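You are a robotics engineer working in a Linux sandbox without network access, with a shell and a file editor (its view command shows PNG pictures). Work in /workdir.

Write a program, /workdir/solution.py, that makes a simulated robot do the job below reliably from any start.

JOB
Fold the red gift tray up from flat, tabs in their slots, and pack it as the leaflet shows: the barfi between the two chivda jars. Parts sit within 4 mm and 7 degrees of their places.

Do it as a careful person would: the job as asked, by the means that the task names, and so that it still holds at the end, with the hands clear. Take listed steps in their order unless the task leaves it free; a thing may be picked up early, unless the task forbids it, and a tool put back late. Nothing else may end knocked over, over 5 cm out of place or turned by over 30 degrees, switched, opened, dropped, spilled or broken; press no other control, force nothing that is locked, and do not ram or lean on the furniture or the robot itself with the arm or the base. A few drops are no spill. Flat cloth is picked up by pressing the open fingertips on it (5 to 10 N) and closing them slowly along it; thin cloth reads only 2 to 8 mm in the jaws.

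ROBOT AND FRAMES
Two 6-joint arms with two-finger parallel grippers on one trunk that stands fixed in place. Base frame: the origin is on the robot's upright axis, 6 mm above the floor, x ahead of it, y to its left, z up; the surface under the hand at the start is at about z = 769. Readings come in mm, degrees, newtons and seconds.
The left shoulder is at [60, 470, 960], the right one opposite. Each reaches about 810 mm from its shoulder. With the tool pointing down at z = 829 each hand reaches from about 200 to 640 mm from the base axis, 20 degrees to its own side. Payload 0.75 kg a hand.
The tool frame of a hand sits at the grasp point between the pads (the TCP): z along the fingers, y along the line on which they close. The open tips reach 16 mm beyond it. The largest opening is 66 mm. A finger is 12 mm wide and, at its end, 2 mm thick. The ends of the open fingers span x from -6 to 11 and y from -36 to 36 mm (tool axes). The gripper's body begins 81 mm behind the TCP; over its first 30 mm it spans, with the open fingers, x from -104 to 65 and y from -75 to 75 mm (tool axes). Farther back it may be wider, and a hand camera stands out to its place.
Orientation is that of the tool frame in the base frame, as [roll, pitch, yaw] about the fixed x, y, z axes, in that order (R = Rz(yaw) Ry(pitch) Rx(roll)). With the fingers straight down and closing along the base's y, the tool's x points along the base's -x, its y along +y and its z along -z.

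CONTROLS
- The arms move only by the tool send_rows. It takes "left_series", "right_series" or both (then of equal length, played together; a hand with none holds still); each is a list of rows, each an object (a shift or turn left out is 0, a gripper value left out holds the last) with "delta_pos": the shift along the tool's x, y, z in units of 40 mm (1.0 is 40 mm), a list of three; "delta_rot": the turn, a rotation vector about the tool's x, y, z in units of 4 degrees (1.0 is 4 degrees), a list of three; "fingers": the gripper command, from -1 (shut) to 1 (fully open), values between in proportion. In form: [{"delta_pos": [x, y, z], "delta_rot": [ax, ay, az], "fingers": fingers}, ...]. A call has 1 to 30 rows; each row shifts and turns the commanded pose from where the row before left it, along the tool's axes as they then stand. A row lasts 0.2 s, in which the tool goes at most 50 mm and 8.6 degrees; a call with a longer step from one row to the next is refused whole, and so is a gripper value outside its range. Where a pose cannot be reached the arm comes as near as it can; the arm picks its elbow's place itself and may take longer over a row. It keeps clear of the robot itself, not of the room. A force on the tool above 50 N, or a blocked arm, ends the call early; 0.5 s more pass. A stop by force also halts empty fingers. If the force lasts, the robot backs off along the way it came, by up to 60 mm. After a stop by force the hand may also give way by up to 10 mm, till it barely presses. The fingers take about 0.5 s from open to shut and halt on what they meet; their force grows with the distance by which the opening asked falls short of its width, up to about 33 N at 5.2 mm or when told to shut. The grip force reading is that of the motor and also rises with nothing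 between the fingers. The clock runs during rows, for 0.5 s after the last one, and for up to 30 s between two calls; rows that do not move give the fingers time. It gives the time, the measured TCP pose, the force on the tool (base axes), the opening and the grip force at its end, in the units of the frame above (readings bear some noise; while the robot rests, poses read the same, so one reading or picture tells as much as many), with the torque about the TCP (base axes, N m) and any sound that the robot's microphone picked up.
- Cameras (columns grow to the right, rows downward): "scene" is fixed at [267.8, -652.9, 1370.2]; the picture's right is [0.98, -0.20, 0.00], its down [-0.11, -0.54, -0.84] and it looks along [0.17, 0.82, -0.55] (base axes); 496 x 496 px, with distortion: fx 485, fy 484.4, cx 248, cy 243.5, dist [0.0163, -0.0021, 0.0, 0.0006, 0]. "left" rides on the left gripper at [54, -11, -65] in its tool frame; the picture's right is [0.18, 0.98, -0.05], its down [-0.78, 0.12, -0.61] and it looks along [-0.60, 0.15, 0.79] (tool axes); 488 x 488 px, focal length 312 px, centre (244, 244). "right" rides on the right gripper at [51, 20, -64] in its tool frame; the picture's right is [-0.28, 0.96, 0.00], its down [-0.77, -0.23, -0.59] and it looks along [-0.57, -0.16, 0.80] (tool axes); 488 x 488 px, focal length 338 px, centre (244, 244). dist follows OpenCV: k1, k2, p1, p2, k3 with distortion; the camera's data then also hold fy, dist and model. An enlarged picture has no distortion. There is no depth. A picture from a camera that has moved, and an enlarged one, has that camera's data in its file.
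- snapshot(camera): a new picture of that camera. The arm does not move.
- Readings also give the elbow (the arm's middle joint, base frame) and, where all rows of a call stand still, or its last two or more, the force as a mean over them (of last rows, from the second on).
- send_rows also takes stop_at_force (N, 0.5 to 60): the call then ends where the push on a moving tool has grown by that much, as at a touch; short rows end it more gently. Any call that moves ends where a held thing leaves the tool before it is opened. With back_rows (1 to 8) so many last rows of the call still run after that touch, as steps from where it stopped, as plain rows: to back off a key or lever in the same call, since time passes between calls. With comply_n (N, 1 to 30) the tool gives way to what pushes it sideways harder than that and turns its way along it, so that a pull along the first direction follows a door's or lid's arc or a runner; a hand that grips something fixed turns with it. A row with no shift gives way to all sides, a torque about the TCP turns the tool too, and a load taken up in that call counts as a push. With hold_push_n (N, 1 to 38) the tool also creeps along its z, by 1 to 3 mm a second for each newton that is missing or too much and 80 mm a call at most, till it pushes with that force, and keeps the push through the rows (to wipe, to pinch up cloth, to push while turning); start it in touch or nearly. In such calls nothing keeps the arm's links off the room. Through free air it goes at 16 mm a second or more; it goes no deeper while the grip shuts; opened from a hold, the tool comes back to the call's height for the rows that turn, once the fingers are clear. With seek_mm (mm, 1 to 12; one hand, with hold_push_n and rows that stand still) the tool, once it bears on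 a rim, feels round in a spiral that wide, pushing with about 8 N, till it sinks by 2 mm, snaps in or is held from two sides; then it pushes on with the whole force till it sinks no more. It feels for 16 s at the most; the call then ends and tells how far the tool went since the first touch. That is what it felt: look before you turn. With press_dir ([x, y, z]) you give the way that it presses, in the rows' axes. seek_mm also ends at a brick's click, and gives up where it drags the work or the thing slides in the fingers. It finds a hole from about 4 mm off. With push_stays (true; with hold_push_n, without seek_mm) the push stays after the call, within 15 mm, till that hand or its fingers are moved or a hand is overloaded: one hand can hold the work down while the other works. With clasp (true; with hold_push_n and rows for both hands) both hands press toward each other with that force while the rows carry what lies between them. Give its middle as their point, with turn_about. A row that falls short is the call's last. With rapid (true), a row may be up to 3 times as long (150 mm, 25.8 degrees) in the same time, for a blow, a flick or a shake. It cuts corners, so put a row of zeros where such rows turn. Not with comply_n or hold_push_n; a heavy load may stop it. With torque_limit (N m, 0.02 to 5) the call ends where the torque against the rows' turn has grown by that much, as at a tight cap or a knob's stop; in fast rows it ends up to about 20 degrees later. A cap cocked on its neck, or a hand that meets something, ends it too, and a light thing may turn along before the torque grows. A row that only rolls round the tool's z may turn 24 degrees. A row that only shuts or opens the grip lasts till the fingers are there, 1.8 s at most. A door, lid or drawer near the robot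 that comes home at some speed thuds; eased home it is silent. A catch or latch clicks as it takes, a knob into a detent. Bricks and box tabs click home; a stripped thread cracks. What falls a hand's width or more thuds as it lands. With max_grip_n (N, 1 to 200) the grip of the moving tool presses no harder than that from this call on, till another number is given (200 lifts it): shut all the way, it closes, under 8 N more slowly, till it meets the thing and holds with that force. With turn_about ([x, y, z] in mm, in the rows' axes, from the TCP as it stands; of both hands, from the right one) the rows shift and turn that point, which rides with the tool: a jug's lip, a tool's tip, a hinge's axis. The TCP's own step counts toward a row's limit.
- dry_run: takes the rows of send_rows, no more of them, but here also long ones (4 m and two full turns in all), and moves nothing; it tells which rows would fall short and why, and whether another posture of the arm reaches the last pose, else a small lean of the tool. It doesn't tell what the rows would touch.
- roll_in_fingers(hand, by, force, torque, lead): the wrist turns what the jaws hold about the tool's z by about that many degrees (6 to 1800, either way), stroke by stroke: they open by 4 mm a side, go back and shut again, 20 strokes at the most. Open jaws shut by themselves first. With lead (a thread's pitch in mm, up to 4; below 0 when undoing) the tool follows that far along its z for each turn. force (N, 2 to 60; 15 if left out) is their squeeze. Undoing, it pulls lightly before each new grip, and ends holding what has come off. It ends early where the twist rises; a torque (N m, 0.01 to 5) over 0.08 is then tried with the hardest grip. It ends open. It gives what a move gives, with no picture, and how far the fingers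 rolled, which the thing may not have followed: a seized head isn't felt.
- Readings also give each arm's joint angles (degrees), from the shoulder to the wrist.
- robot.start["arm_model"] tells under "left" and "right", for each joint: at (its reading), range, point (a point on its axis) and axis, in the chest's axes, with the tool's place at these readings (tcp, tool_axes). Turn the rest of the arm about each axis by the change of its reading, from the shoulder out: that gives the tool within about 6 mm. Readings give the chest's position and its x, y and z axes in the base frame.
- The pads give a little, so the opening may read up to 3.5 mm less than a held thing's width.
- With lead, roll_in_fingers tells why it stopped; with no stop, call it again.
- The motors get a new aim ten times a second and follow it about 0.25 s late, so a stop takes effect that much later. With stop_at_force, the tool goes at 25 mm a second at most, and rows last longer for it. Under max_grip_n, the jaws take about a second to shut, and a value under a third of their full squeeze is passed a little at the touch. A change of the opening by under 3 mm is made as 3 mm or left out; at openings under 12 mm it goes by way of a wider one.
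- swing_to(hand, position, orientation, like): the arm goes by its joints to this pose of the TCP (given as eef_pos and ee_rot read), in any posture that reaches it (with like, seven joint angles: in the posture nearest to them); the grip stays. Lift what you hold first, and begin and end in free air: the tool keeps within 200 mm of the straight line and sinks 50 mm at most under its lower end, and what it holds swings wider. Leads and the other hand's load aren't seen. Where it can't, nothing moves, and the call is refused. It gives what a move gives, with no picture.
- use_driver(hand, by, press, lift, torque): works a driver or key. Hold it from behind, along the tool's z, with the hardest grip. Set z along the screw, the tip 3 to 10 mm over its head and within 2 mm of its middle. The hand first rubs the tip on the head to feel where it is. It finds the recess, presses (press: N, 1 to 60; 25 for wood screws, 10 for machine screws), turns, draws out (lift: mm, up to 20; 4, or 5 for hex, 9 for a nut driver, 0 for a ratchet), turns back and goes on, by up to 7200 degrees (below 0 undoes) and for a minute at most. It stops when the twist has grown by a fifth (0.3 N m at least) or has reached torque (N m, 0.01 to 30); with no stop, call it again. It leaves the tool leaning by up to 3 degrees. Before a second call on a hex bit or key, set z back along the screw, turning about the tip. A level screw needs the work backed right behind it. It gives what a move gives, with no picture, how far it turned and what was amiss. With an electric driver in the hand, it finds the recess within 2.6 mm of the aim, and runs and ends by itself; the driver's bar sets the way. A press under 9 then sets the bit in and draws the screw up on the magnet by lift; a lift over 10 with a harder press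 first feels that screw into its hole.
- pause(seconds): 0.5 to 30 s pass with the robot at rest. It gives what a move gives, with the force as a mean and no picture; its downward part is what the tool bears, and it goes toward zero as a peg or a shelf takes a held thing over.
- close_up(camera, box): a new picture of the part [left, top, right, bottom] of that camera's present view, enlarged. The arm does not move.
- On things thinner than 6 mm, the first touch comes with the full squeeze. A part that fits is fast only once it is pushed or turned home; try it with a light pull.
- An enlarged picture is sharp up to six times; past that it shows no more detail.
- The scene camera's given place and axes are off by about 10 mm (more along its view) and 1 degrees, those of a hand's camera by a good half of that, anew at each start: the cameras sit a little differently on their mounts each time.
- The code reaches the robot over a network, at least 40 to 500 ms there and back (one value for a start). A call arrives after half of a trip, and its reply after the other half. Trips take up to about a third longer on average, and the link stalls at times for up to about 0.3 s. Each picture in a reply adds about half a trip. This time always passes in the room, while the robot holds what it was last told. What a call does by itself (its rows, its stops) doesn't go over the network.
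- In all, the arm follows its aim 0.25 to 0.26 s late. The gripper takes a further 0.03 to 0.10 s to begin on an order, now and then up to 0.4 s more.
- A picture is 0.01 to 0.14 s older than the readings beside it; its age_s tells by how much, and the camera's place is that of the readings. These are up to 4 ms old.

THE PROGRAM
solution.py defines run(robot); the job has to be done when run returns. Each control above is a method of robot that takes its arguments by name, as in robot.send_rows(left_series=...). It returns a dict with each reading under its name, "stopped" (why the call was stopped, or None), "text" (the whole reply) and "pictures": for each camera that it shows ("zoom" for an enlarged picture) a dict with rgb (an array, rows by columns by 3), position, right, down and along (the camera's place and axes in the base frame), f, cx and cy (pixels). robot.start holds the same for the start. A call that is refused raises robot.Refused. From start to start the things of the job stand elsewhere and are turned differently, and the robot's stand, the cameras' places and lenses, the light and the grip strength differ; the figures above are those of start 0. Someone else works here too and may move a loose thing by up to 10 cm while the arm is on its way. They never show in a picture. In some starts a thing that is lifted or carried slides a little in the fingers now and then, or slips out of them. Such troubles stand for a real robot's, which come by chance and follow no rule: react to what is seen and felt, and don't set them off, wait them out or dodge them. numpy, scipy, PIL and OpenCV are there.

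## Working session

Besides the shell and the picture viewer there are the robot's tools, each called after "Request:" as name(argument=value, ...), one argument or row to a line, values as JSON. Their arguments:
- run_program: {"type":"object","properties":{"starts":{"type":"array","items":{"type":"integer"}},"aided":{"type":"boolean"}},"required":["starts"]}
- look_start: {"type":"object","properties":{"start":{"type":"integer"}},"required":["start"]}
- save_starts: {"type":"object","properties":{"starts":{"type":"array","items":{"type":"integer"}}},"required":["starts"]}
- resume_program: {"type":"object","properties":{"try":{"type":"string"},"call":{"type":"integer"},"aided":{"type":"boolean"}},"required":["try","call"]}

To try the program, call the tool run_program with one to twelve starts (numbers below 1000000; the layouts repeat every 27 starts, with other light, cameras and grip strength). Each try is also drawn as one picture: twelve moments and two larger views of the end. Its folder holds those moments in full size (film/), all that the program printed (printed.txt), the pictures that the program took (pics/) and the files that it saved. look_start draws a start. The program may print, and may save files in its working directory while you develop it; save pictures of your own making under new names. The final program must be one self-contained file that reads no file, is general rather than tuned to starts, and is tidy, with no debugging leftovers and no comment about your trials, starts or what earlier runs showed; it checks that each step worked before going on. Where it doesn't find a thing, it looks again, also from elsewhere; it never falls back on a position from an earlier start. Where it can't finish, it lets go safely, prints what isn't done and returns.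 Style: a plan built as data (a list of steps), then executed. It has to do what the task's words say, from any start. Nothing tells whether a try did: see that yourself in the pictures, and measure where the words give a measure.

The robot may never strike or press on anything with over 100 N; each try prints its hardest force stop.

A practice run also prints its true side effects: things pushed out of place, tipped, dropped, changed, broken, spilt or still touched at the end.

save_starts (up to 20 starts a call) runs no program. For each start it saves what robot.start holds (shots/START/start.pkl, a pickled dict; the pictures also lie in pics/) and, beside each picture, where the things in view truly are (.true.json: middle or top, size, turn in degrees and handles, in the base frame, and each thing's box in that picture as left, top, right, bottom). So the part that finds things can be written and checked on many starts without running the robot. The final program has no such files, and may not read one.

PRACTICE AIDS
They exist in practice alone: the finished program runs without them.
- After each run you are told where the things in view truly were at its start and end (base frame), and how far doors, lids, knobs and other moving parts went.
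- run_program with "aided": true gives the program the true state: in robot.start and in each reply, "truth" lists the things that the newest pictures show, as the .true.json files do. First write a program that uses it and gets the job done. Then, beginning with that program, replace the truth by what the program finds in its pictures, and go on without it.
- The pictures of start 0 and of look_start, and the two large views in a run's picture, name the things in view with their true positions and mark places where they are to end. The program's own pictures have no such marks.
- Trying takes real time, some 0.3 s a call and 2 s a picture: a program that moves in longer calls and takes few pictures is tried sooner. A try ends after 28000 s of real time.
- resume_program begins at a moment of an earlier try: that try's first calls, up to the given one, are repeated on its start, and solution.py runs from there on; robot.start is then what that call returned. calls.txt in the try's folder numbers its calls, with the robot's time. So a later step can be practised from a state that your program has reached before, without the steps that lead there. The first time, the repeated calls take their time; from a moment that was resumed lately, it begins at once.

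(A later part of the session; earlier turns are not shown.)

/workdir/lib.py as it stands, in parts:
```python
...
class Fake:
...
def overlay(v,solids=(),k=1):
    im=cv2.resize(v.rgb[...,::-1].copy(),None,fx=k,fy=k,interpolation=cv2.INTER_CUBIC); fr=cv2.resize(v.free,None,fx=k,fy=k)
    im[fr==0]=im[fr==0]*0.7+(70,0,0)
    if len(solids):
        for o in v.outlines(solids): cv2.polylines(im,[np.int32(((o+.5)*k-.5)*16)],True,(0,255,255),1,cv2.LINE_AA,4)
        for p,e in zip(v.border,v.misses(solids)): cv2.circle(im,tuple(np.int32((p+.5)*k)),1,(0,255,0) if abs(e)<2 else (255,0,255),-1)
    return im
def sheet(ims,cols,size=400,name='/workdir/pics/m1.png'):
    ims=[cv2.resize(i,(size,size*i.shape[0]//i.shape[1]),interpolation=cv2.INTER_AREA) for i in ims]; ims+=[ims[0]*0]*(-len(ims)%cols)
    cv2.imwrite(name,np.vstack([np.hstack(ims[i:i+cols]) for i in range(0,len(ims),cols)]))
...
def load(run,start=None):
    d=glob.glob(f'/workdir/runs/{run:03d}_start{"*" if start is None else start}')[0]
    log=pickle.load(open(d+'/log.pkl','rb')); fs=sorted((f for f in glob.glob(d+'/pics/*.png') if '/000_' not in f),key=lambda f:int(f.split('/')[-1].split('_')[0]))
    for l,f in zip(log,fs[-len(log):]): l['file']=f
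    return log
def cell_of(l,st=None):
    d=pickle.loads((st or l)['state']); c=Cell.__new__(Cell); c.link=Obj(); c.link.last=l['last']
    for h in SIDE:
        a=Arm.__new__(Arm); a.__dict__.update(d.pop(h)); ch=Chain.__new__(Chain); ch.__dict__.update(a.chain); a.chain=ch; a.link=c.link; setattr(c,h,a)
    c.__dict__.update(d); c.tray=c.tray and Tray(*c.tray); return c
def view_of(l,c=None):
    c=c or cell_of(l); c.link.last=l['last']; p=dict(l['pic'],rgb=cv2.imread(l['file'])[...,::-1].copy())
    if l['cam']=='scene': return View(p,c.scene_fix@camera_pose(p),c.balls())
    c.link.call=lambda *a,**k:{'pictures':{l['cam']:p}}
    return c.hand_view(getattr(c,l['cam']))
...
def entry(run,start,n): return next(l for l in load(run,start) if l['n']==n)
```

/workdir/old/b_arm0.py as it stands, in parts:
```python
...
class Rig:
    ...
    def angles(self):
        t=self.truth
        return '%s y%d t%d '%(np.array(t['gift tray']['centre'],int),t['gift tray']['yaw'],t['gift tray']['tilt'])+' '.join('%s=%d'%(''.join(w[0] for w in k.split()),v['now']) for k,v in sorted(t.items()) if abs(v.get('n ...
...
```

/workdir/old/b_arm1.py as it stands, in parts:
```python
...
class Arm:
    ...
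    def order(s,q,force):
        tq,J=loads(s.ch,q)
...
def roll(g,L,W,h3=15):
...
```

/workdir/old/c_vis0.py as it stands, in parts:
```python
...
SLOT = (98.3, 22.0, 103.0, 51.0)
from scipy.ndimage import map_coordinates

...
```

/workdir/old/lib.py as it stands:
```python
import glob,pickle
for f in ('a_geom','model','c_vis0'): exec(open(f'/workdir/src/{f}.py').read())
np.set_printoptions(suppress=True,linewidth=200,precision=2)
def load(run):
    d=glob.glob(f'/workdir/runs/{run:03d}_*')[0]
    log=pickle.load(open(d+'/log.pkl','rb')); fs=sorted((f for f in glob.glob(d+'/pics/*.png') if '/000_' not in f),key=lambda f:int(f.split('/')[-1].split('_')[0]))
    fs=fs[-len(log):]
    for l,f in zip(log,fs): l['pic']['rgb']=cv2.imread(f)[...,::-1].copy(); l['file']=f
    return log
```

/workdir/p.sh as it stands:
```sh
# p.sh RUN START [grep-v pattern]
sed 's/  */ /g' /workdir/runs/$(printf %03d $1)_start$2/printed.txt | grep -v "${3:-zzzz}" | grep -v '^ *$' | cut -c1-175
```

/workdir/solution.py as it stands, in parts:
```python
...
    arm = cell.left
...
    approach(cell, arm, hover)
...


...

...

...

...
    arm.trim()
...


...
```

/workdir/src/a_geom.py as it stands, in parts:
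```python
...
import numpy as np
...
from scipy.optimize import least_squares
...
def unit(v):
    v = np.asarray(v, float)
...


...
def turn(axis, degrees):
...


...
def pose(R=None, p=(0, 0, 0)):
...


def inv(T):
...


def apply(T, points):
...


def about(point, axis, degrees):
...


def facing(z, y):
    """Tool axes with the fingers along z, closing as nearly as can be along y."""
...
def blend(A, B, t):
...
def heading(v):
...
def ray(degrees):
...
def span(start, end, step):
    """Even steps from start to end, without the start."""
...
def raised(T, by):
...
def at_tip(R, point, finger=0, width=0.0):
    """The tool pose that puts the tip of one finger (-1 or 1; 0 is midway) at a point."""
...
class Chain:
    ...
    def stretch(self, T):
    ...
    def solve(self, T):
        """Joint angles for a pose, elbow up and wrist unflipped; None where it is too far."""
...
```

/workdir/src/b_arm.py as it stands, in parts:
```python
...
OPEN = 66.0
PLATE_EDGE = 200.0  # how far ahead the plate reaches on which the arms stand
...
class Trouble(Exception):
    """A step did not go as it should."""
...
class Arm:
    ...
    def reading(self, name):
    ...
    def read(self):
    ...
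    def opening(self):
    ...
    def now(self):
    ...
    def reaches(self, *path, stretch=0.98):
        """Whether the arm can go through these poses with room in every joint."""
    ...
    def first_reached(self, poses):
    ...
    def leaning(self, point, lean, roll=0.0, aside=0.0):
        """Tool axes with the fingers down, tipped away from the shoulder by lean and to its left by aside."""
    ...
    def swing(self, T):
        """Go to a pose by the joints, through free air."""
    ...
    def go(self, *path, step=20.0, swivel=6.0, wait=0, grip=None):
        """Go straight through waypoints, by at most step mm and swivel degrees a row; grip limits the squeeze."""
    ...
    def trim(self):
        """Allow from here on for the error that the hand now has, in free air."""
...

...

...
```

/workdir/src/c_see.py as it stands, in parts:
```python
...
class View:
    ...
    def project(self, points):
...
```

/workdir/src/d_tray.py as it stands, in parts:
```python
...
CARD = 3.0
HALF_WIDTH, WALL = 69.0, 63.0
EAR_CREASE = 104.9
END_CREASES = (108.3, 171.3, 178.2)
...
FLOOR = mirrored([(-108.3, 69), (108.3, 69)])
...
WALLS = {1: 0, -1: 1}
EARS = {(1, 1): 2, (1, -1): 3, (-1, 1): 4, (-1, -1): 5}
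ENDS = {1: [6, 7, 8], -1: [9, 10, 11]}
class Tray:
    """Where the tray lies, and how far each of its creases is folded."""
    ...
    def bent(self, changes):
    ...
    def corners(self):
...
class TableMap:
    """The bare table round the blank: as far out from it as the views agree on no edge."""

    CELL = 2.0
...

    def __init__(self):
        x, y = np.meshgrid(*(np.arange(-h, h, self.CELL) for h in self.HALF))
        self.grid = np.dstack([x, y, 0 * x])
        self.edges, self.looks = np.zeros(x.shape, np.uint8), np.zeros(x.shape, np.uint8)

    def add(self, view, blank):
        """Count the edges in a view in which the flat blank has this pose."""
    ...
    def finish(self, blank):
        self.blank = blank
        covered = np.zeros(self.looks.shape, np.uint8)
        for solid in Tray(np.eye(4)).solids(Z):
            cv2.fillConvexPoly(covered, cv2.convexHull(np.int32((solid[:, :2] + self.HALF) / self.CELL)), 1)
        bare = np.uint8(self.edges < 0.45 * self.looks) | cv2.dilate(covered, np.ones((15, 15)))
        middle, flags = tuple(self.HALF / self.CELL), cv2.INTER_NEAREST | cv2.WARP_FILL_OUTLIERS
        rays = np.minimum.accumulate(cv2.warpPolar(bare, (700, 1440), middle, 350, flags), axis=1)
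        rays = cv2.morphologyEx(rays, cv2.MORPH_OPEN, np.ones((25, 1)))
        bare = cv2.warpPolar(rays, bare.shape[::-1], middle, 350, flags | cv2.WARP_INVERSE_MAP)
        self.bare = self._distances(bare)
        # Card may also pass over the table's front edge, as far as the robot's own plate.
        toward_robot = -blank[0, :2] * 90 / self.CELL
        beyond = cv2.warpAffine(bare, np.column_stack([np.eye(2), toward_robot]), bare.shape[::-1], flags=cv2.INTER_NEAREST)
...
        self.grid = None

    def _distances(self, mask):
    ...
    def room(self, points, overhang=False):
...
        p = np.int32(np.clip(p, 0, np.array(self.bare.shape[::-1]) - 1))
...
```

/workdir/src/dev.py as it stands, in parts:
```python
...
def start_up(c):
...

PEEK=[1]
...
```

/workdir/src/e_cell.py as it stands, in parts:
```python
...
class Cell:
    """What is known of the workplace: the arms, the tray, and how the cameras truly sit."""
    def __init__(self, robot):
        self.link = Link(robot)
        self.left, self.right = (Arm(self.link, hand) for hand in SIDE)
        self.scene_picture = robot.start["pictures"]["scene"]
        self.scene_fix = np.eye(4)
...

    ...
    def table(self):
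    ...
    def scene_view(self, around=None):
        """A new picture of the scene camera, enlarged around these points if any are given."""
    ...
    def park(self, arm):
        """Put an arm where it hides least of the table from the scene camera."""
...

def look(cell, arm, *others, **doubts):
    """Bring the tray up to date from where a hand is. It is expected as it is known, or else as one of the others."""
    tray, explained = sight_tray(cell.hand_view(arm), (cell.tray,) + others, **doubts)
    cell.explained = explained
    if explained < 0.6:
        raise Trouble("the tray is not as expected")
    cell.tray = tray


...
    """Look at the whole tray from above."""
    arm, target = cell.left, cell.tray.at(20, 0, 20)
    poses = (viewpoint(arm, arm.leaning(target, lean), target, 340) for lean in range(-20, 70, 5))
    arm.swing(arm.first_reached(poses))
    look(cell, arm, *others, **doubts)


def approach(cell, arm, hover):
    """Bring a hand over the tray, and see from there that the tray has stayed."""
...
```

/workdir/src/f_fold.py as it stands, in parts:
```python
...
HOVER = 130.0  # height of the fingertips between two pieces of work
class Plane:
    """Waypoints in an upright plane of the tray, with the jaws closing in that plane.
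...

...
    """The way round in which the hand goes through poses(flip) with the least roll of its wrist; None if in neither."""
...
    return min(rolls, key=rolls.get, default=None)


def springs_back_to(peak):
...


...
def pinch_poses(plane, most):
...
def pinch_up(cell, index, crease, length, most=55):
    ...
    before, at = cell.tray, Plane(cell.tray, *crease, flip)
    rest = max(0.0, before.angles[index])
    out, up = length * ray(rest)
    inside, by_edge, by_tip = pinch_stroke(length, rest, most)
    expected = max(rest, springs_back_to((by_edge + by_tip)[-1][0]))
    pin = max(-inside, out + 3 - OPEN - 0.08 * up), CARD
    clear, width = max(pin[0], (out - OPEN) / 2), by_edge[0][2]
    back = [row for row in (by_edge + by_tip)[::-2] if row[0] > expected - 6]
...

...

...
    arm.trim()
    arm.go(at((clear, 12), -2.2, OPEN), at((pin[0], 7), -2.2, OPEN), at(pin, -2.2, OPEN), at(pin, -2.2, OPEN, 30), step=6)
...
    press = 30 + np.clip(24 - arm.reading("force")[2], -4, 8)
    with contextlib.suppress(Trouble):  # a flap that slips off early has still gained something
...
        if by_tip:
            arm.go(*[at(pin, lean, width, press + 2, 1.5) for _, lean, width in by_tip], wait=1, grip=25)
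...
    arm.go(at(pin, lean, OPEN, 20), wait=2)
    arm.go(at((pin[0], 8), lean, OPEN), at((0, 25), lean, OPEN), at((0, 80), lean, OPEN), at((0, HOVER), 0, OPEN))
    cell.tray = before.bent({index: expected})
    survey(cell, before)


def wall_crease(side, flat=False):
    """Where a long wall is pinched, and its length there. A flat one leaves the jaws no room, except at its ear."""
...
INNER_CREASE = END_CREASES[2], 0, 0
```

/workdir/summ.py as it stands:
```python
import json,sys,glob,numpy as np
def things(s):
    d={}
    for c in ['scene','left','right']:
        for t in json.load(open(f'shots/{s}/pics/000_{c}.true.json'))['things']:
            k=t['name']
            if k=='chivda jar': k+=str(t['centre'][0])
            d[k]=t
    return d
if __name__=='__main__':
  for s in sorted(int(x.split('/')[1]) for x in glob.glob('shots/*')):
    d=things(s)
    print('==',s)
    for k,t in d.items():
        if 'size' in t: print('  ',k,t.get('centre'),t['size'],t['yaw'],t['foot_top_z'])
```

View /workdir/pics/m1.png

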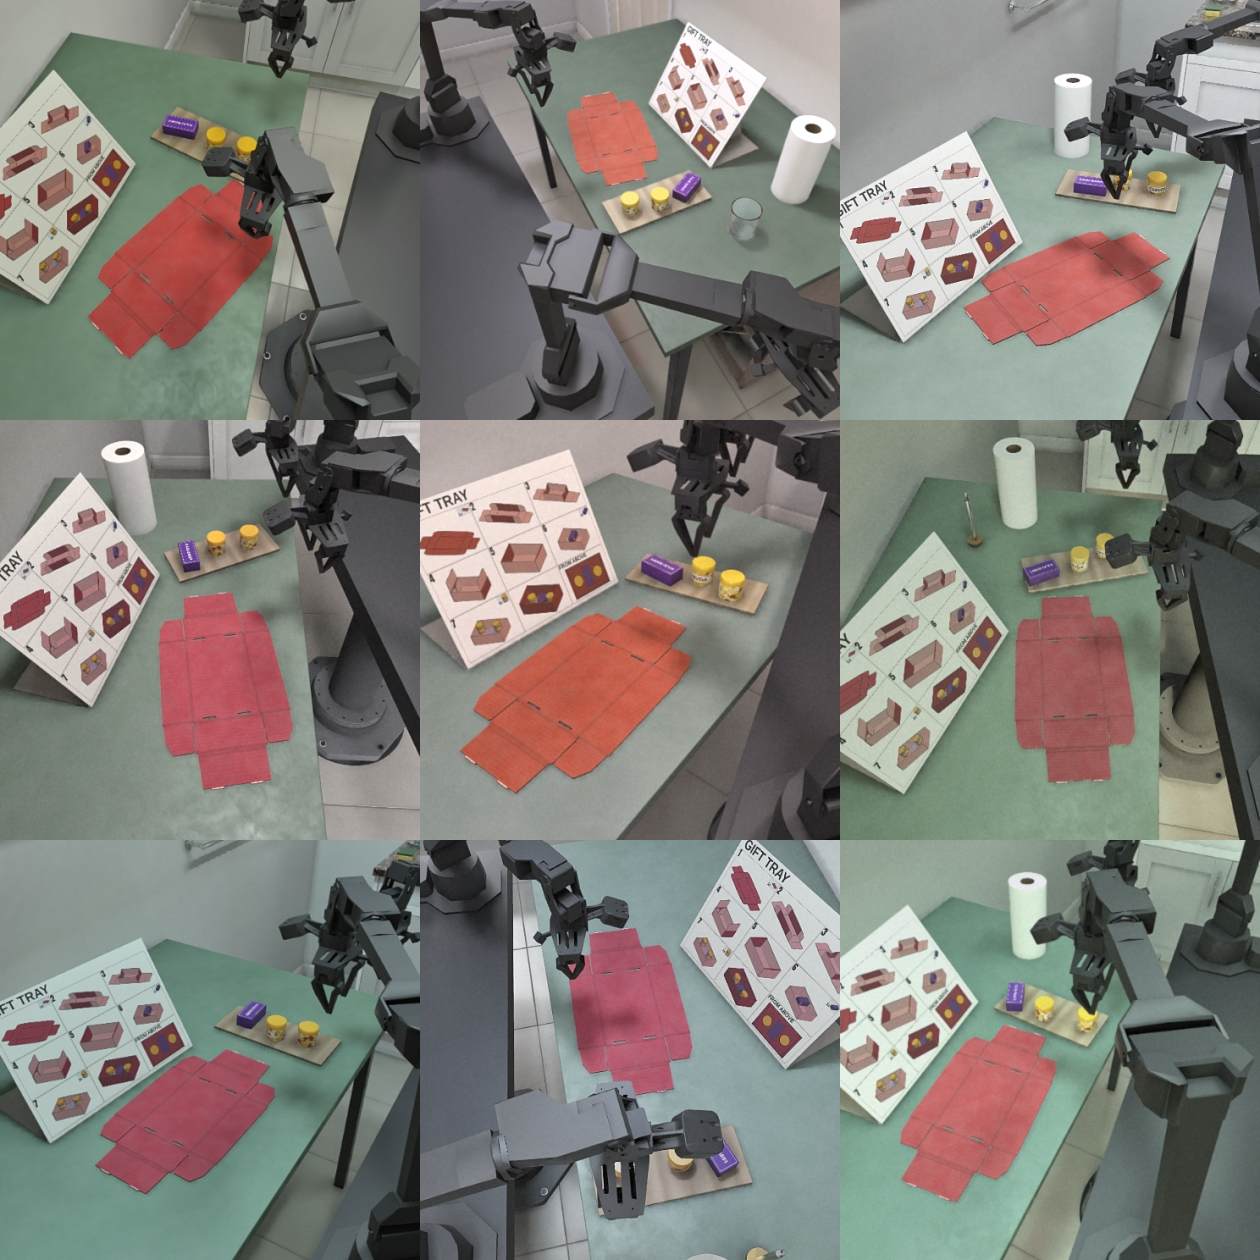

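```bash
cd /workdir && python3 - <<'E'
import re
def sub(f,a,b):
    s=open(f).read(); assert a in s,(f,a); open(f,'w').write(s.replace(a,b))
sub('src/a_geom.py','from scipy.ndimage import map_coordinates','from scipy.ndimage import grey_erosion, map_coordinates')
sub('src/d_tray.py','''        self.airy = self._distances(bare | beyond & (apply(blank, self.grid)[..., 0] > PLATE_EDGE))''',
'''        ahead = np.all(apply(blank, self.grid)[..., :2] > (PLATE_EDGE, Tray(blank).corners()[:, 1].min()), axis=2)
        self.airy = self._distances(bare | beyond & ahead)''')
sub('src/d_tray.py','''        """How far the nearest of these points is from the end of the bare table."""
        p = (apply(inv(self.blank), np.atleast_2d(points))[:, :2] + self.HALF) / self.CELL
        p = np.int32(np.clip(p, 0, np.array(self.bare.shape[::-1]) - 1))
        return float((self.airy if overhang else self.bare)[p[:, 1], p[:, 0]].min())''',
'''        """How far each of these points is from the end of the bare table."""
        p = (apply(inv(self.blank), points)[..., :2] + self.HALF) / self.CELL
        p = np.int32(np.clip(p, 0, np.array(self.bare.shape[::-1]) - 1))
        return np.float32((self.airy if overhang else self.bare)[p[..., 1], p[..., 0]])''')
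sub('src/d_tray.py','HALF = np.array([560.0, 400.0])','HALF = np.array([680.0, 440.0])')
sub('src/f_fold.py','''def easier_flip(arm, poses):
    """The way round in which the hand goes through poses(flip) with the least roll of its wrist; None if in neither."""
    rolls = {flip: max(abs(arm.solve(T)[5]) for T in poses(flip)) for flip in (1, -1) if arm.reaches(*poses(flip))}''',
'''def easier_flip(arm, poses, stretch=0.98):
    """The way round in which the hand goes through poses(flip) with the least roll of its wrist; None if in neither."""
    rolls = {flip: max(abs(arm.solve(T)[5]) for T in poses(flip)) for flip in (1, -1) if arm.reaches(*poses(flip), stretch=stretch)}''')
sub('src/f_fold.py','return max(0.6 * (peak - 14), peak - 62)','return max(0.6 * (peak - 14), min(82, peak - 62))')
sub('src/f_fold.py','''    arm.go(at(pin, -2.2, width, 30, 8), wait=3)
    press = 30 + np.clip(24 - arm.reading("force")[2], -4, 8)
    with contextlib.suppress(Trouble):  # a flap that slips off early has still gained something
        arm.go(*[at(pin, lean, width, press, 8) for _, lean, width in by_edge])
        if by_tip:
            arm.go(*[at(pin, lean, width, press + 2, 1.5) for _, lean, width in by_tip], wait=1, grip=25)
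        arm.go(*[at(pin, lean, width, 28, 4 * (angle - lean < 40)) for angle, lean, width in back], grip=10)
''','''    arm.go(at(pin, -2.2, width, 30, squeeze(width)), wait=3)
    press = 30 + np.clip(24 - arm.reading("force")[2], -4, 8)
    with contextlib.suppress(Trouble):  # a flap that slips off early has still gained something
        arm.go(*[at(pin, lean, width, press, squeeze(width)) for _, lean, width in by_edge])
        if by_tip:
            arm.go(*[at(pin, lean, width, press + 2, 1.5) for _, lean, width in by_tip], wait=1, grip=25)
        arm.go(*[at(pin, lean, width, 28, flat * squeeze(width)) for _, lean, width in back])
''')
sub('src/f_fold.py','''    lean = back[-1][1]

    arm.go(at((clear, up + 14), -2.2, OPEN), grip=10 if rest < 15 else 8)''','''    lean, flat = back[-1][1], rest < 15

    def squeeze(width):
        """The limit on the grip only holds while the jaws are not told to open, so a flat flap gets one order."""
        return width - by_edge[-1][2] + 6 if flat else 8

    arm.go(at((clear, up + 14), -2.2, OPEN), grip=10 if flat else 8)''')
E
cat > src/g_end.py <<'E'


def holding_pose(arm, tray, stretch=0.98):
    """Where the right hand presses the tray down while the left one folds an end; None if it does not reach."""
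    x, leans = (-45, (30, 35)) if tray.angles[ENDS[-1][0]] > 60 else (-127, (35, 40, 45, 50, 55))
    for lean in leans:
        for flip in (1, -1):
            T = tray.place @ at_tip(turn(Y, -lean) @ facing(-Z, -flip * Y), (x, 0, CARD))
            if (flip < 0 or lean < 45) and arm.reaches(T, T @ pose(None, -110 * Z), stretch=stretch):
                return T
    return None


def hold_down(cell):
    arm, T = cell.right, holding_pose(cell.right, cell.tray)
    if T is None:
        raise Trouble("the tray is out of the right hand's reach")
    arm.swing(raised(T @ pose(None, -130 * Z), 30))
    arm.go((raised(T @ pose(None, -20 * Z), 4), 60))
    arm.trim()
    arm.go((T, 60), (T, 60, -26 * Z), step=6, wait=1)
    cell.held_down = True


def let_up(cell):
    arm, T = cell.right, cell.right.aim
    cell.held_down = False
    arm.go(raised(T, 5), raised(T @ pose(None, -130 * Z), 30))
    cell.park(arm)


def ear_stroke(tray, side, flip):
    """The waypoints in which the shut fingers push an ear round, well past square, and then its wall upright."""
    R = facing(-Z, flip * turn(Z, 20 * side) @ Y)

    def at(x, y, z, push=(0, 0)):
        return tray.place @ at_tip(R, (x, side * y, z)), 0, tray.place[:3, :3] @ (push[0], side * push[1], 0)

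    def behind(angle):
        return at(*((EAR_CREASE, HALF_WIDTH) + 42 * ray(-angle) + 9 * ray(90 - angle)), 43, ray(-90 - angle) * np.clip(angle / 40, 0, 1.5))

    there = [at(140, 122, 100), at(140, 122, 43)] + [behind(a) for a in span(-10, 152, 8)]
    back = [behind(a) for a in span(152, 80, 10)]
    over = [(raised(back[-1][0], 45), 0), at(70, 112, 88), at(70, 112, 48)]
    upright = [at(70, y, 48) for y in (97, 88, 80)] + [at(70, 73, 48, (0, -2)), at(70, 80, 48), at(70, 88, 48), at(70, 100, 48), at(70, 100, HOVER)]
    return there + back + over + upright


def ear_flip(cell, tray, side, stretch=0.98):
    return easier_flip(cell.left, lambda flip: [w[0] for w in ear_stroke(tray, side, flip)[::6]], stretch)


def fold_ear(cell, side):
    flip = ear_flip(cell, cell.tray, side)
    if flip is None:
        raise Trouble("the ear is out of reach")
    stroke = ear_stroke(cell.tray, side, flip)
    cell.left.swing(raised(stroke[0][0], 40))
    cell.left.go(stroke[0], wait=1, grip=200)
    cell.left.trim()
    cell.left.go(*stroke[1:], step=14)
    before = cell.tray
    cell.tray = before.bent({EARS[1, side]: 76, WALLS[side]: 83})
    survey(cell, before)


def on_flap(outer, top, inner, out=0.0):
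    """A place near the end of the inner wall, with the three creases of the end folded so far."""
    angle = outer + top + inner
    return (END_CREASES[0], CARD / 2) + WALL * ray(outer) + 7 * ray(outer + top) + 52 * ray(angle) + out * ray(angle - 90)


def roll_stroke(at):
    """The waypoints in which the fingers get under the end flap, lift it, and curl it over the ears."""
    def curled(outer, angle, height):
        tip = on_flap(outer, 0.35 * (angle - outer), 0.65 * (angle - outer), 1)
        across = (END_CREASES[0], CARD / 2) + height * ray(outer) + 1.5 * ray(outer - 90) - tip
        return at(tip, heading(across), min(OPEN, np.linalg.norm(across)), 3 * (angle > 175))

    under = [at((260, 100), -47), at((255, 14), -47), at((255, 3), -47), at((231, 3), -47, 0, 2)]
    lift = [at(on_flap(0, 0, a), -47) for a in span(0, 45, 3)] + [at(on_flap(a, 11, 33), -47, min(50, 1.5 * a)) for a in span(0, 60, 4)]
    return under, lift, [curled(*row) for row in ((78, 140, 48), (84, 160, 48), (86, 180, 48), (87, 200, 45), (89, 218, 38))]


def roll_flip(cell, tray, stretch=0.98):
    def poses(flip):
        at = Plane(tray, 0, 0, 0, flip)
        under, lift, curl = roll_stroke(at)
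        return [w[0] for w in under + lift[15::5] + curl + [at((101, 15)), at((101, 15), 22), at((90, 110))]]

    return easier_flip(cell.left, poses, stretch)


def roll_end(cell):
    arm, flip = cell.left, roll_flip(cell, cell.tray)
    if flip is None:
        raise Trouble("the end flap is out of reach")
    at = Plane(cell.tray, 0, 0, 0, flip)
    under, lift, curl = roll_stroke(at)
    arm.swing(under[0][0])
    arm.go(under[1], step=12, grip=200)
    arm.trim()
    arm.go(*under[2:], step=4)
    arm.go(*lift)
    peek(cell)
    arm.go(*curl, step=4, swivel=3)
    peek(cell)
    clicks = cell.link.clicks
    for _ in range(6):
        width, height = max(9, arm.opening() - 12), max(16, arm.tip(-flip)[2] - cell.table - 10)
        arm.go(at((110 - width, height), 0, width, 5, OPEN), step=2, wait=6)
        width = arm.opening()
        if width < 10:
            break
        arm.go(at((108 - width, height), 0, width + 4, 5), wait=2)
    peek(cell)
    outer = np.array([110, arm.tip(flip)[2] - cell.table])
    for lean in (5, 10, 15, 20, 25):
        arm.go(at(outer - 9 * ray(lean), lean, 9, 8, OPEN), swivel=2, wait=1)
        if cell.link.clicks >= clicks + 2:
            break
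    arm.go((arm.aim, 36), wait=2)
    arm.go(at((87, 25), 0, 36), at((87, 95), 0, 36), at((102, 95)), wait=1)
    peek(cell)
    arm.go(at((102, 72)), at((102, 67)), at((102, 67), 0, 0, 22), step=6, wait=2)
    arm.go(at((102, 72)), at((102, HOVER)))
    before = cell.tray
    cell.tray = before.bent(dict.fromkeys(ENDS[1] + [EARS[1, 1], EARS[1, -1]], 90) | dict.fromkeys(WALLS.values(), 87))
    survey(cell, before)
E
cat > src/h_move.py <<'E'


# ---------------------------------------------------------------- moving the tray

EASY = 0.94  # the stretch of an arm that is planned with; it leaves room for the tray to drift


def suits_walls(cell, tray, stretch=EASY):
    creases = [wall_crease(side, flat)[0] for side in WALLS for flat in {False, tray.angles[WALLS[side]] < 15}]
    return all(easier_flip(cell.left, lambda flip: pinch_poses(Plane(tray, *crease, flip), 55), stretch) for crease in creases)


def suits_end(cell, tray, stretch=EASY):
    for_hand = apply(tray.place, [(300, 60, 0), (300, -60, 0), (380, 60, 0), (380, -60, 0), (150, -135, 0), (70, -125, 0)])
    return (tray.place[1, 0] > 0.5 and cell.map.room(for_hand, True).min() > (0.98 - stretch) * 300 - 5
            and holding_pose(cell.right, tray, stretch) is not None and roll_flip(cell, tray, stretch)
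            and all(ear_flip(cell, tray, side, stretch) for side in WALLS)
            and easier_flip(cell.left, lambda flip: pinch_poses(Plane(tray, *INNER_CREASE, flip), 40), stretch))


def route(cell, handle, suits, turns):
    """The places through which the tray can slide, held at a point of it, to the nearest one that suits."""
    tray, pivot = cell.tray, cell.tray.at(*handle)
    shifts = np.stack(np.meshgrid(np.arange(-300, 301, 15.0), np.arange(-450, 451, 15.0), 0, indexing="ij"), -1)
    rotations = np.array([turn(Z, a) for a in turns])

    def room(points, overhang):
        hull = cv2.convexHull(np.float32(points[:, :2]))[:, 0]
        rim = np.vstack([np.linspace(a, b, int(np.linalg.norm(b - a) / 50) + 1, False) for a, b in zip(hull, np.roll(hull, 1, 0))])
        return np.min([cell.map.room(pivot + shifts + rotations @ ((*p, pivot[2]) - pivot), overhang) for p in rim], axis=0)

    def place(index):
        return pose(None, shifts[index[0], index[1], 0]) @ about(pivot, Z, turns[index[2]]) @ tray.place

    held = [[cell.left.reaches(pose(cell.left.leaning(p, 0), p), stretch=0.96) for p in row] for row in pivot + shifts[:, :, 0]]
    spare = np.minimum(room(tray.corners(), True), room(apply(tray.place, FLOOR[0]), False) + 25)
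    toll = (np.maximum(0, 25 - spare) / 3) ** 2 + 200 * ~np.array(held)[..., None]
    steps = np.linalg.norm((np.indices((3, 3, 3)).T - 1) * (15, 15, 20), axis=-1).T
    cost, start = np.full(toll.shape, 1e6), tuple(np.array(toll.shape) // 2)
    cost[start] = 0
    for _ in range(90):
        cost = np.minimum(cost, grey_erosion(cost, structure=-steps, mode="nearest") + toll)
    options = np.argwhere((toll < 15) & (cost < 4000))
    for index in options[np.argsort(cost[tuple(options.T)])]:
        if suits(cell, Tray(place(index), tray.angles)):
            path, padded = [index], np.pad(cost, 1, constant_values=1e6)
            while tuple(path[-1]) != start:
                i, j, k = path[-1]
                path.append(path[-1] - 1 + np.unravel_index(np.argmin(padded[i:i + 3, j:j + 3, k:k + 3] + np.where(steps, steps, 1e6)), (3, 3, 3)))
            return [place(index) for index in path[::-1]]
    raise Trouble("there is no place for the tray within reach")


def drag(cell, suits):
    """Press two fingertips on the floor of the tray and draw it to a place that suits."""
    arm = cell.left
    handle = min(((x, y, CARD) for x in (-40, 0, 40) for y in (-20, 0, 20)), key=lambda p: np.linalg.norm(cell.tray.at(*p) - arm.chain.shoulder))
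    places = route(cell, handle, suits, [0])
    point = cell.tray.at(*handle)
    hover = arm.first_reached(raised(at_tip(arm.leaning(point, lean), point), HOVER) for lean in range(0, 45, 5))
    approach(cell, arm, hover)
    path = [at_tip(hover[:3, :3], apply(place, handle)) for place in places]
    arm.go((raised(path[0], 12), 60))
    arm.go((path[0], 60), (path[0], 60, -10 * Z), step=6)
    arm.go(*[(T, 60, 6 * unit(T[:3, 3] - S[:3, 3]) - 10 * Z) for S, T in zip(path, path[1:])], step=12, wait=1)
    before, moved = cell.tray, (arm.now() - path[0])[:3, 3] * (1, 1, 0)
    arm.go(raised(arm.now(), 8))
    arm.rise(HOVER)
    cell.tray = Tray(pose(None, moved) @ before.place, before.angles)
    survey(cell, *[Tray(blend(before.place, cell.tray.place, t), before.angles) for t in np.arange(0, 1, 0.125)], shift=20)


def slide(cell, suits):
    """Take a standing wall between the fingers, and slide and turn the tray toward a place that suits."""
    arm, before = cell.left, cell.tray
    middle = apply(inv(before.place), before.corners())[:, 0].mean()
    side = min(WALLS, key=lambda side: np.linalg.norm(before.at(middle, side * HALF_WIDTH) - arm.chain.shoulder))
    places = route(cell, (middle, side * HALF_WIDTH, 55), suits, np.arange(-240, 241, 10))

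    def held(place, flip):
        return place @ at_tip(facing(-Z, flip * Y), (middle, side * HALF_WIDTH, 38))

    def reached(flip):
        return next((n for n in range(len(places), 0, -1) if arm.reaches(*[held(place, flip) for place in places[:n]])), 0)

    flip = max((1, -1), key=reached)
    places = places[:reached(flip)]
    if len(places) < 2:
        raise Trouble("the tray's wall is out of reach")
    above = held(before.place @ pose(None, 8 * side * Y), flip)
    approach(cell, arm, arm.drawn_in(raised(above, 90)))
    arm.go((raised(above, 38), OPEN), grip=20)
    arm.trim()
    arm.go((above, OPEN), (held(before.place, flip), 30), (held(before.place, flip), 0), step=10, wait=4)
    arm.go(*[raised(held(place, flip), 3) for place in places], step=16, wait=1, grip=200)
    cell.tray = Tray(places[-1], before.angles)
    arm.go(held(places[-1], flip), (held(places[-1], flip), 40), wait=2)
    arm.rise(HOVER)
    survey(cell, shift=15)
E
python3 - <<'E'
def sub(f,a,b):
    s=open(f).read(); assert a in s,(f,a); open(f,'w').write(s.replace(a,b))
sub('/workdir/src/b_arm.py','''    def rise(self, height):
        """Lift the fingertips to this height, drawing the hand in where its reach ends."""
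        T = raised(self.aim, max(0.0, height - self.tip()[2]))
        while self.stretch(T) > 0.98:
            T = pose(None, 5 * unit((self.chain.shoulder - T[:3, 3]) * (1, 1, 0))) @ T
        self.go(T, step=15)''','''    def drawn_in(self, T):
        """The pose T, or the nearest one toward the shoulder if it is too far."""
        inward = unit((self.chain.shoulder - T[:3, 3]) * (1, 1, 0))
        return next((S for d in range(0, 300, 5) for S in [pose(None, d * inward) @ T] if self.stretch(S) < 0.98), T)

    def rise(self, by):
        self.go(*[self.drawn_in(raised(self.aim, part * by)) for part in (0.3, 0.6, 1)])''')
sub('/workdir/src/h_move.py','''    arm.rise(HOVER)
    survey(cell, shift=15)''','''    arm.rise(90)
    survey(cell, shift=15)''')
sub('/workdir/src/e_cell.py','def survey(cell, *others):','def survey(cell, *others, **doubts):')
sub('/workdir/src/e_cell.py','''    look(cell, arm, *others)
''','''    look(cell, arm, *others, **doubts)
''')
sub('/workdir/src/e_cell.py','self.tray, self.map = None, TableMap()','self.tray, self.map, self.held_down = None, TableMap(), False')
open('/workdir/src/dev.py','a').write('''
PEEK=[1]
def peek(c):
    if PEEK[0]: c.scene_view(apply(c.tray.place,[(200,80,0),(200,-80,130),(0,80,130),(0,-80,0)]))
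''')
E
cd /workdir; cat > exp/e4.py <<'E'
def trial(c):
    start_up(c)
    for k in range(2):
        if suits_walls(c,c.tray,0.955): break
        drag(c,suits_walls)
E
sh mk.sh e4; python3 -c "import solution"
```

```text
(no output)
```

Request:
run_program(
  starts=[2,21,16],
  aided=true,
)

```text
start 2: the program ran to its end; ended at 38 s after 28 calls; force stops 0; side effects: none; picture: runs/038_start2/film.png
truly, at the start (base frame, mm): gift tray middle [487.0, 83.0, 810.0], turned -110.0 degrees; barfi pack middle [656.0, -256.0, 835.0], turned 7.0 degrees; chivda jar middle [461.0, -238.0, 844.0], turned -94.0 degrees; chivda jar middle [546.0, -239.0, 844.0], turned -97.0 degrees; gift tray right front ear middle [348.0, -12.0, 810.0], turned to 0.0 degrees (shut 90.0, open 0.0); gift tray front wall middle [392.0, 117.0, 810.0], turned to 0.0 degrees (shut 90.0, open 0.0); gift tray right outer wall middle [440.0, -49.0, 810.0], turned to 0.0 degrees (shut 90.0, open 0.0); gift tray right wall top middle [428.0, -82.0, 810.0], turned to 0.0 degrees (shut 90.0, open 0.0); gift tray right inner wall middle [417.0, -114.0, 810.0], turned to 0.0 degrees (shut 90.0, open 0.0); snack board middle [562.0, -249.0, 813.0], turned -99.0 degrees; gift tray left front ear middle [439.0, 244.0, 810.0], turned to 0.0 degrees (shut 90.0, open 0.0); gift tray right back ear middle [535.0, -79.0, 810.0], turned to 0.0 degrees (shut 90.0, open 0.0); gift tray back wall middle [582.0, 49.0, 810.0], turned to 0.0 degrees (shut 90.0, open 0.0); gift tray left outer wall middle [534.0, 215.0, 810.0], turned to 0.0 degrees (shut 90.0, open 0.0); gift tray left wall top middle [546.0, 248.0, 810.0], turned to 0.0 degrees (shut 90.0, open 0.0); gift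 tray left back ear middle [626.0, 178.0, 810.0], turned to 0.0 degrees (shut 90.0, open 0.0)
truly, at the end (base frame, mm): gift tray middle [487.0, 83.0, 810.0], turned -110.0 degrees; barfi pack middle [656.0, -256.0, 835.0], turned 7.0 degrees; chivda jar middle [461.0, -238.0, 844.0], turned -94.0 degrees; chivda jar middle [546.0, -239.0, 844.0], turned -97.0 degrees; gift tray right inner wall middle [417.0, -114.0, 810.0], turned to 0.0 degrees (shut 90.0, open 0.0); snack board middle [562.0, -249.0, 813.0], turned -99.0 degrees; gift tray left front ear middle [439.0, 244.0, 810.0], turned to 0.0 degrees (shut 90.0, open 0.0); gift tray right wall top middle [428.0, -82.0, 810.0], turned to 0.0 degrees (shut 90.0, open 0.0); gift tray front wall middle [392.0, 117.0, 810.0], turned to 0.0 degrees (shut 90.0, open 0.0); gift tray right outer wall middle [440.0, -49.0, 810.0], turned to 0.0 degrees (shut 90.0, open 0.0); gift tray right front ear middle [348.0, -12.0, 810.0], turned to 0.0 degrees (shut 90.0, open 0.0)
truly, parts that move: gift tray right front ear turns from 90 (shut) to 0 (open) degrees: 0 at the start, 0 to 0 on the way, 0 at the end; gift tray front wall turns from 90 (shut) to 0 (open) degrees: 0 at the start, 0 to 0 on the way, 0 at the end; gift tray right outer wall turns from 90 (shut) to 0 (open) degrees: 0 at the start, 0 to 0 on the way, 0 at the end; gift tray right wall top turns from 90 (shut) to 0 (open) degrees: 0 at the start, 0 to 0 on the way, 0 at the end; gift tray right inner wall turns from 90 (shut) to 0 (open) degrees: 0 at the start, 0 to 0 on the way, 0 at the end; gift tray left front ear turns from 90 (shut) to 0 (open) degrees: 0 at the start, 0 to 0 on the way, 0 at the end; gift tray right back ear turns from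 90 (shut) to 0 (open) degrees: 0 at the start, 0 to 0 on the way, 0 at the end; gift tray back wall turns from 90 (shut) to 0 (open) degrees: 0 at the start, 0 to 0 on the way, 0 at the end

start 21: the program ran to its end; ended at 64 s after 39 calls; force stops 0; side effects: none; picture: runs/038_start21/film.png
truly, at the start (base frame, mm): gift tray middle [555.0, 262.0, 796.0], turned -92.0 degrees; barfi pack middle [616.0, -127.0, 819.0], turned 91.0 degrees; chivda jar middle [443.0, -104.0, 829.0], turned -14.0 degrees; chivda jar middle [524.0, -87.0, 829.0], turned 118.0 degrees; gift tray right front ear middle [450.0, 130.0, 796.0], turned to 0.0 degrees (shut 90.0, open 0.0); gift tray front wall middle [454.0, 266.0, 796.0], turned to 0.0 degrees (shut 90.0, open 0.0); snack board middle [529.0, -108.0, 799.0], turned -92.0 degrees; gift tray right outer wall middle [549.0, 122.0, 796.0], turned to 0.0 degrees (shut 90.0, open 0.0); gift tray right wall top middle [548.0, 87.0, 796.0], turned to 0.0 degrees (shut 90.0, open 0.0); gift tray right inner wall middle [547.0, 53.0, 796.0], turned to 0.0 degrees (shut 90.0, open 0.0); gift tray left front ear middle [461.0, 402.0, 796.0], turned to 0.0 degrees (shut 90.0, open 0.0)
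truly, at the end (base frame, mm): gift tray middle [490.0, 291.0, 796.0], turned -87.0 degrees; barfi pack middle [616.0, -127.0, 819.0], turned 91.0 degrees; chivda jar middle [443.0, -104.0, 829.0], turned -14.0 degrees; chivda jar middle [524.0, -87.0, 829.0], turned 118.0 degrees; gift tray front wall middle [390.0, 286.0, 796.0], turned to 0.0 degrees (shut 90.0, open 0.0); gift tray left front ear middle [384.0, 422.0, 796.0], turned to 0.0 degrees (shut 90.0, open 0.0); gift tray left outer wall middle [483.0, 431.0, 796.0], turned to 0.0 degrees (shut 90.0, open 0.0); gift tray left wall top middle [482.0, 465.0, 796.0], turned to 0.0 degrees (shut 90.0, open 0.0); gift tray back wall middle [591.0, 296.0, 796.0], turned to 0.0 degrees (shut 90.0, open 0.0); gift tray left inner wall middle [480.0, 500.0, 796.0], turned to 0.0 degrees (shut 90.0, open 0.0); gift tray left back ear middle [583.0, 432.0, 796.0], turned to 0.0 degrees (shut 90.0, open 0.0); gift tray right front ear middle [398.0, 150.0, 796.0], turned to 0.0 degrees (shut 90.0, open 0.0); gift tray right outer wall middle [498.0, 151.0, 796.0], turned to 0.0 degrees (shut 90.0, open 0.0); gift tray right wall top middle [499.0, 116.0, 796.0], turned to -0.0 degrees (shut 90.0, open 0.0); gift tray right back ear middle [596.0, 160.0, 796.0], turned to 0.1 degrees (shut 90.0, open 0.0); gift tray right inner wall middle [501.0, 82.0, 796.0], turned to -0.0 degrees (shut 90.0, open 0.0)
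truly, parts that move: gift tray right front ear turns from 90 (shut) to 0 (open) degrees: 0 at the start, 0 to 0 on the way, 0 at the end; gift tray front wall turns from 90 (shut) to 0 (open) degrees: 0 at the start, 0 to 0 on the way, 0 at the end; gift tray right outer wall turns from 90 (shut) to 0 (open) degrees: 0 at the start, 0 to 0 on the way, 0 at the end; gift tray right wall top turns from 90 (shut) to 0 (open) degrees: 0 at the start, 0 to 0 on the way, -0 at the end; gift tray right inner wall turns from 90 (shut) to 0 (open) degrees: 0 at the start, 0 to 0 on the way, -0 at the end; gift tray left front ear turns from 90 (shut) to 0 (open) degrees: 0 at the start, 0 to 0 on the way, 0 at the end; gift tray left outer wall turns from 90 (shut) to 0 (open) degrees: 0 at the start, 0 to 0 on the way, 0 at the end; gift tray left wall top turns from 90 (shut) to 0 (open) degrees: 0 at the start, 0 to 0 on the way, 0 at the end

start 16: the program ran to its end; ended at 12 s after 9 calls; force stops 0; side effects: none; picture: runs/038_start16/film.png
truly, at the start (base frame, mm): gift tray middle [325.0, 264.0, 731.0], turned -87.0 degrees; barfi pack middle [534.0, -114.0, 755.0], turned -124.0 degrees; chivda jar middle [362.0, -111.0, 765.0], turned 133.0 degrees; chivda jar middle [442.0, -100.0, 765.0], turned 131.0 degrees; gift tray right outer wall middle [333.0, 125.0, 731.0], turned to 0.0 degrees (shut 90.0, open 0.0); gift tray right wall top middle [335.0, 90.0, 731.0], turned to 0.0 degrees (shut 90.0, open 0.0); snack board middle [443.0, -111.0, 735.0], turned -85.0 degrees; gift tray right front ear middle [234.0, 123.0, 731.0], turned to 0.0 degrees (shut 90.0, open 0.0); gift tray right inner wall middle [337.0, 55.0, 731.0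], turned to 0.0 degrees (shut 90.0, open 0.0); gift tray right back ear middle [432.0, 134.0, 731.0], turned to 0.0 degrees (shut 90.0, open 0.0); gift tray front wall middle [224.0, 258.0, 731.0], turned to 0.0 degrees (shut 90.0, open 0.0); gift tray back wall middle [425.0, 270.0, 731.0], turned to 0.0 degrees (shut 90.0, open 0.0); gift tray left outer wall middle [317.0, 404.0, 731.0], turned to 0.0 degrees (shut 90.0, open 0.0); gift tray left front ear middle [218.0, 394.0, 731.0], turned to 0.0 degrees (shut 90.0, open 0.0); gift tray left back ear middle [416.0, 406.0, 731.0], turned to 0.0 degrees (shut 90.0, open 0.0); gift tray left wall top middle [315.0, 439.0, 731.0], turned to 0.0 degrees (shut 90.0, open 0.0)
truly, at the end (base frame, mm): gift tray middle [325.0, 264.0, 731.0], turned -87.0 degrees; barfi pack middle [534.0, -114.0, 755.0], turned -124.0 degrees; chivda jar middle [362.0, -111.0, 765.0], turned 133.0 degrees; chivda jar middle [442.0, -100.0, 765.0], turned 131.0 degrees; gift tray left outer wall middle [317.0, 404.0, 731.0], turned to 0.0 degrees (shut 90.0, open 0.0); gift tray left wall top middle [315.0, 439.0, 731.0], turned to 0.0 degrees (shut 90.0, open 0.0); gift tray left front ear middle [218.0, 394.0, 731.0], turned to 0.0 degrees (shut 90.0, open 0.0); gift tray left inner wall middle [313.0, 473.0, 731.0], turned to 0.0 degrees (shut 90.0, open 0.0); gift tray left back ear middle [416.0, 406.0, 731.0], turned to 0.0 degrees (shut 90.0, open 0.0); gift tray front wall middle [224.0, 258.0, 731.0], turned to 0.0 degrees (shut 90.0, open 0.0); gift tray back wall middle [425.0, 270.0, 731.0], turned to 0.0 degrees (shut 90.0, open 0.0); gift tray right outer wall middle [333.0, 125.0, 731.0], turned to 0.0 degrees (shut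 90.0, open 0.0); gift tray right front ear middle [234.0, 123.0, 731.0], turned to 0.0 degrees (shut 90.0, open 0.0); gift tray right back ear middle [432.0, 134.0, 731.0], turned to 0.0 degrees (shut 90.0, open 0.0); gift tray right wall top middle [335.0, 90.0, 731.0], turned to 0.0 degrees (shut 90.0, open 0.0); gift tray right inner wall middle [337.0, 55.0, 731.0], turned to 0.0 degrees (shut 90.0, open 0.0)
truly, parts that move: gift tray right outer wall turns from 90 (shut) to 0 (open) degrees: 0 at the start, 0 to 0 on the way, 0 at the end; gift tray right wall top turns from 90 (shut) to 0 (open) degrees: 0 at the start, 0 to 0 on the way, 0 at the end; gift tray right front ear turns from 90 (shut) to 0 (open) degrees: 0 at the start, 0 to 0 on the way, 0 at the end; gift tray right inner wall turns from 90 (shut) to 0 (open) degrees: 0 at the start, 0 to 0 on the way, 0 at the end; gift tray right back ear turns from 90 (shut) to 0 (open) degrees: 0 at the start, 0 to 0 on the way, 0 at the end; gift tray front wall turns from 90 (shut) to 0 (open) degrees: 0 at the start, 0 to 0 on the way, 0 at the end; gift tray back wall turns from 90 (shut) to 0 (open) degrees: 0 at the start, 0 to 0 on the way, 0 at the end; gift tray left outer wall turns from 90 (shut) to 0 (open) degrees: 0 at the start, 0 to 0 on the way, 0 at the end
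```

```bash
cd /workdir; for s in 2 21 16; do sh p.sh 38 $s; done
```

```text
left 0.0 0.1 0.1 -2.1 1.0 -0.1 3.2 6.9 -2.1 -0.1 -0.5 -0.4 0.0 -0.0 0.0 (np.float64(0.5573863299490474), 8)
right 2.9 0.1 0.1 -4.5 -1.8 0.7 0.5 -2.0 -13.2 0.4 0.0 0.0 5.2 3.6 -0.5 (np.float64(0.5651483284442365), 3)
#28 t38 cal at 486 90 71 | 0 0 0 0 0 0 0 0 0 0 0 0 | ex 0.00 || err 0.0 0.0 0.0 -0.0 | 0 0 0 0 0 0 0 0 0 0 0 0
FAIL Trouble('there is no place for the tray within reach') [('trial', 1216), ('drag', 1089), ('route', 1082)]
left -0.0 0.1 -0.1 1.5 -2.8 -0.6 3.6 2.0 -18.9 -0.0 -0.4 -0.3 -0.0 0.0 0.0 (np.float64(0.35257920269415416), 6)
right 0.3 -0.1 0.2 0.1 0.1 0.8 0.1 -5.2 1.7 0.1 0.0 0.0 11.4 -5.2 1.5 (np.float64(0.5123874323344471), 4)
#30 t48 cal at 564 257 88 | 0 0 0 0 0 0 0 0 0 0 0 0 | ex 0.00 || err -0.0 0.0 0.0 0.0 | 0 0 0 0 0 0 0 0 0 0 0 0
#32 t51 glance l at 564 257 87 | 0 0 0 0 0 0 0 0 0 0 0 0 | ex 0.73 || err 0.0 -0.1 0.0 -0.1 | 0 0 0 0 0 0 0 0 0 0 0 0
 #33 l drag tips 13.5 27.8 15.5 / 70.9 11.0 15.4 err 2.3 -0.6 0.5 F 0 -1 2 w 59.8 0.0
 #34 l drag tips 13.6 27.6 3.7 / 71.0 10.6 3.7 err 2.4 -1.0 0.7 F 0 -2 13 w 59.8 0.0
 #35 l drag tips 54.4 123.2 3.7 / 112.0 105.8 4.0 err 2.1 2.5 0.8 F -4 -9 5 w 60.2 0.8
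 #36 l drag tips 56.8 126.2 8.8 / 114.1 109.0 9.3 err 2.1 2.9 -2.8 F -1 -4 -5 w 59.8 0.1
 #37 l rise tips 55.0 122.1 142.6 / 112.3 105.1 143.0 err 0.4 -0.9 1.0 F 0 -1 -6 w 59.8 0.1
#39 t63 glance l at 471 304 87 | 0 0 0 0 0 0 0 0 0 0 0 0 | ex 0.00 || err 18.9 26.7 0.0 -5.1 | 0 0 0 0 0 0 0 0 0 0 0 0
FAIL Trouble('the tray is not as expected') [('trial', 1216), ('drag', 1101), ('survey', 783), ('look', 1176), ('look', 774)]
FAIL Trouble('swing_to was refused: it found no way there; nothing moved') [('trial', 1213), ('start_up', 1206), ('calibrate', 755), ('swing', 290), ('_logged', 1142), ('call'
```

```bash
cd /workdir; cat > v2.py <<'E'
"""v2.py run:start ... : table maps"""
from lib import *
ims=[]
for a in sys.argv[1:]:
    r,s=map(int,a.split(':')[:2])
    if a.count(':')==2: ims.append(overlay(view_of(entry(r,s,int(a.split(':')[2]))))); continue
    m=TableMap(); g=m.grid; m.__dict__.update(pickle.load(open(f'runs/{r:03d}_start{s}/map.pkl','rb'))); m.finish(m.blank)
    log=load(r,s); c=cell_of(log[-1]); v=view_of(log[0],c)
    xx,yy=np.meshgrid(np.arange(1100,-100,-2.),np.arange(900,-300,-2.),indexing='ij'); P=np.dstack([xx,yy,0*xx+c.table])
    im=cv2.remap(v.rgb[...,::-1],np.float32(v.project(P)),None,1)
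    for o,col in ((True,(255,128,0)),(False,(0,255,255))):
        cv2.drawContours(im,cv2.findContours(np.uint8(m.room(P,o)>0),0,1)[0],-1,col,2)
    cv2.circle(im,(215,520),6,(255,255,255),-1); ims.append(im)
sheet(ims,min(len(ims),4 if len(ims)>9 else 3),400 if len(ims)<10 else 330)
E
python3 v2.py 38:2 38:21 38:21:39 38:21:32 38:16:8; tail -3 runs/038_start16/calls.txt | cut -c1-400; python3 -c "
from lib import *
c=Cell(Fake(0)); print(c.left.chain.range.T, c.left.chain.upper, c.left.chain.fore, c.left.chain.hand,c.left.chain.shoulder)
print(entry(38,16,8)['last']['left_joint angles'],entry(38,16,8)['last']['left_eef_pos'],entry(38,16,8)['last']['right_eef_pos'])"
```

```text
6 8.6 s snapshot
7 11.0 s swing_to
8 11.1 s snapshot
[[-175. -104.    2. -175. -105. -175.]
 [ 175.   70.  178.  175.  126.  175.]] 305.89035617358064 299.97814920423787 199.74856695355794 [ 59.9 470.  960.1]
[12.8, -26.8, 0.0, 144.9, 4.5, 48.9, -98.4] [279.2, 407.9, 919.0] [280.6, -400.7, 1019.6]
```

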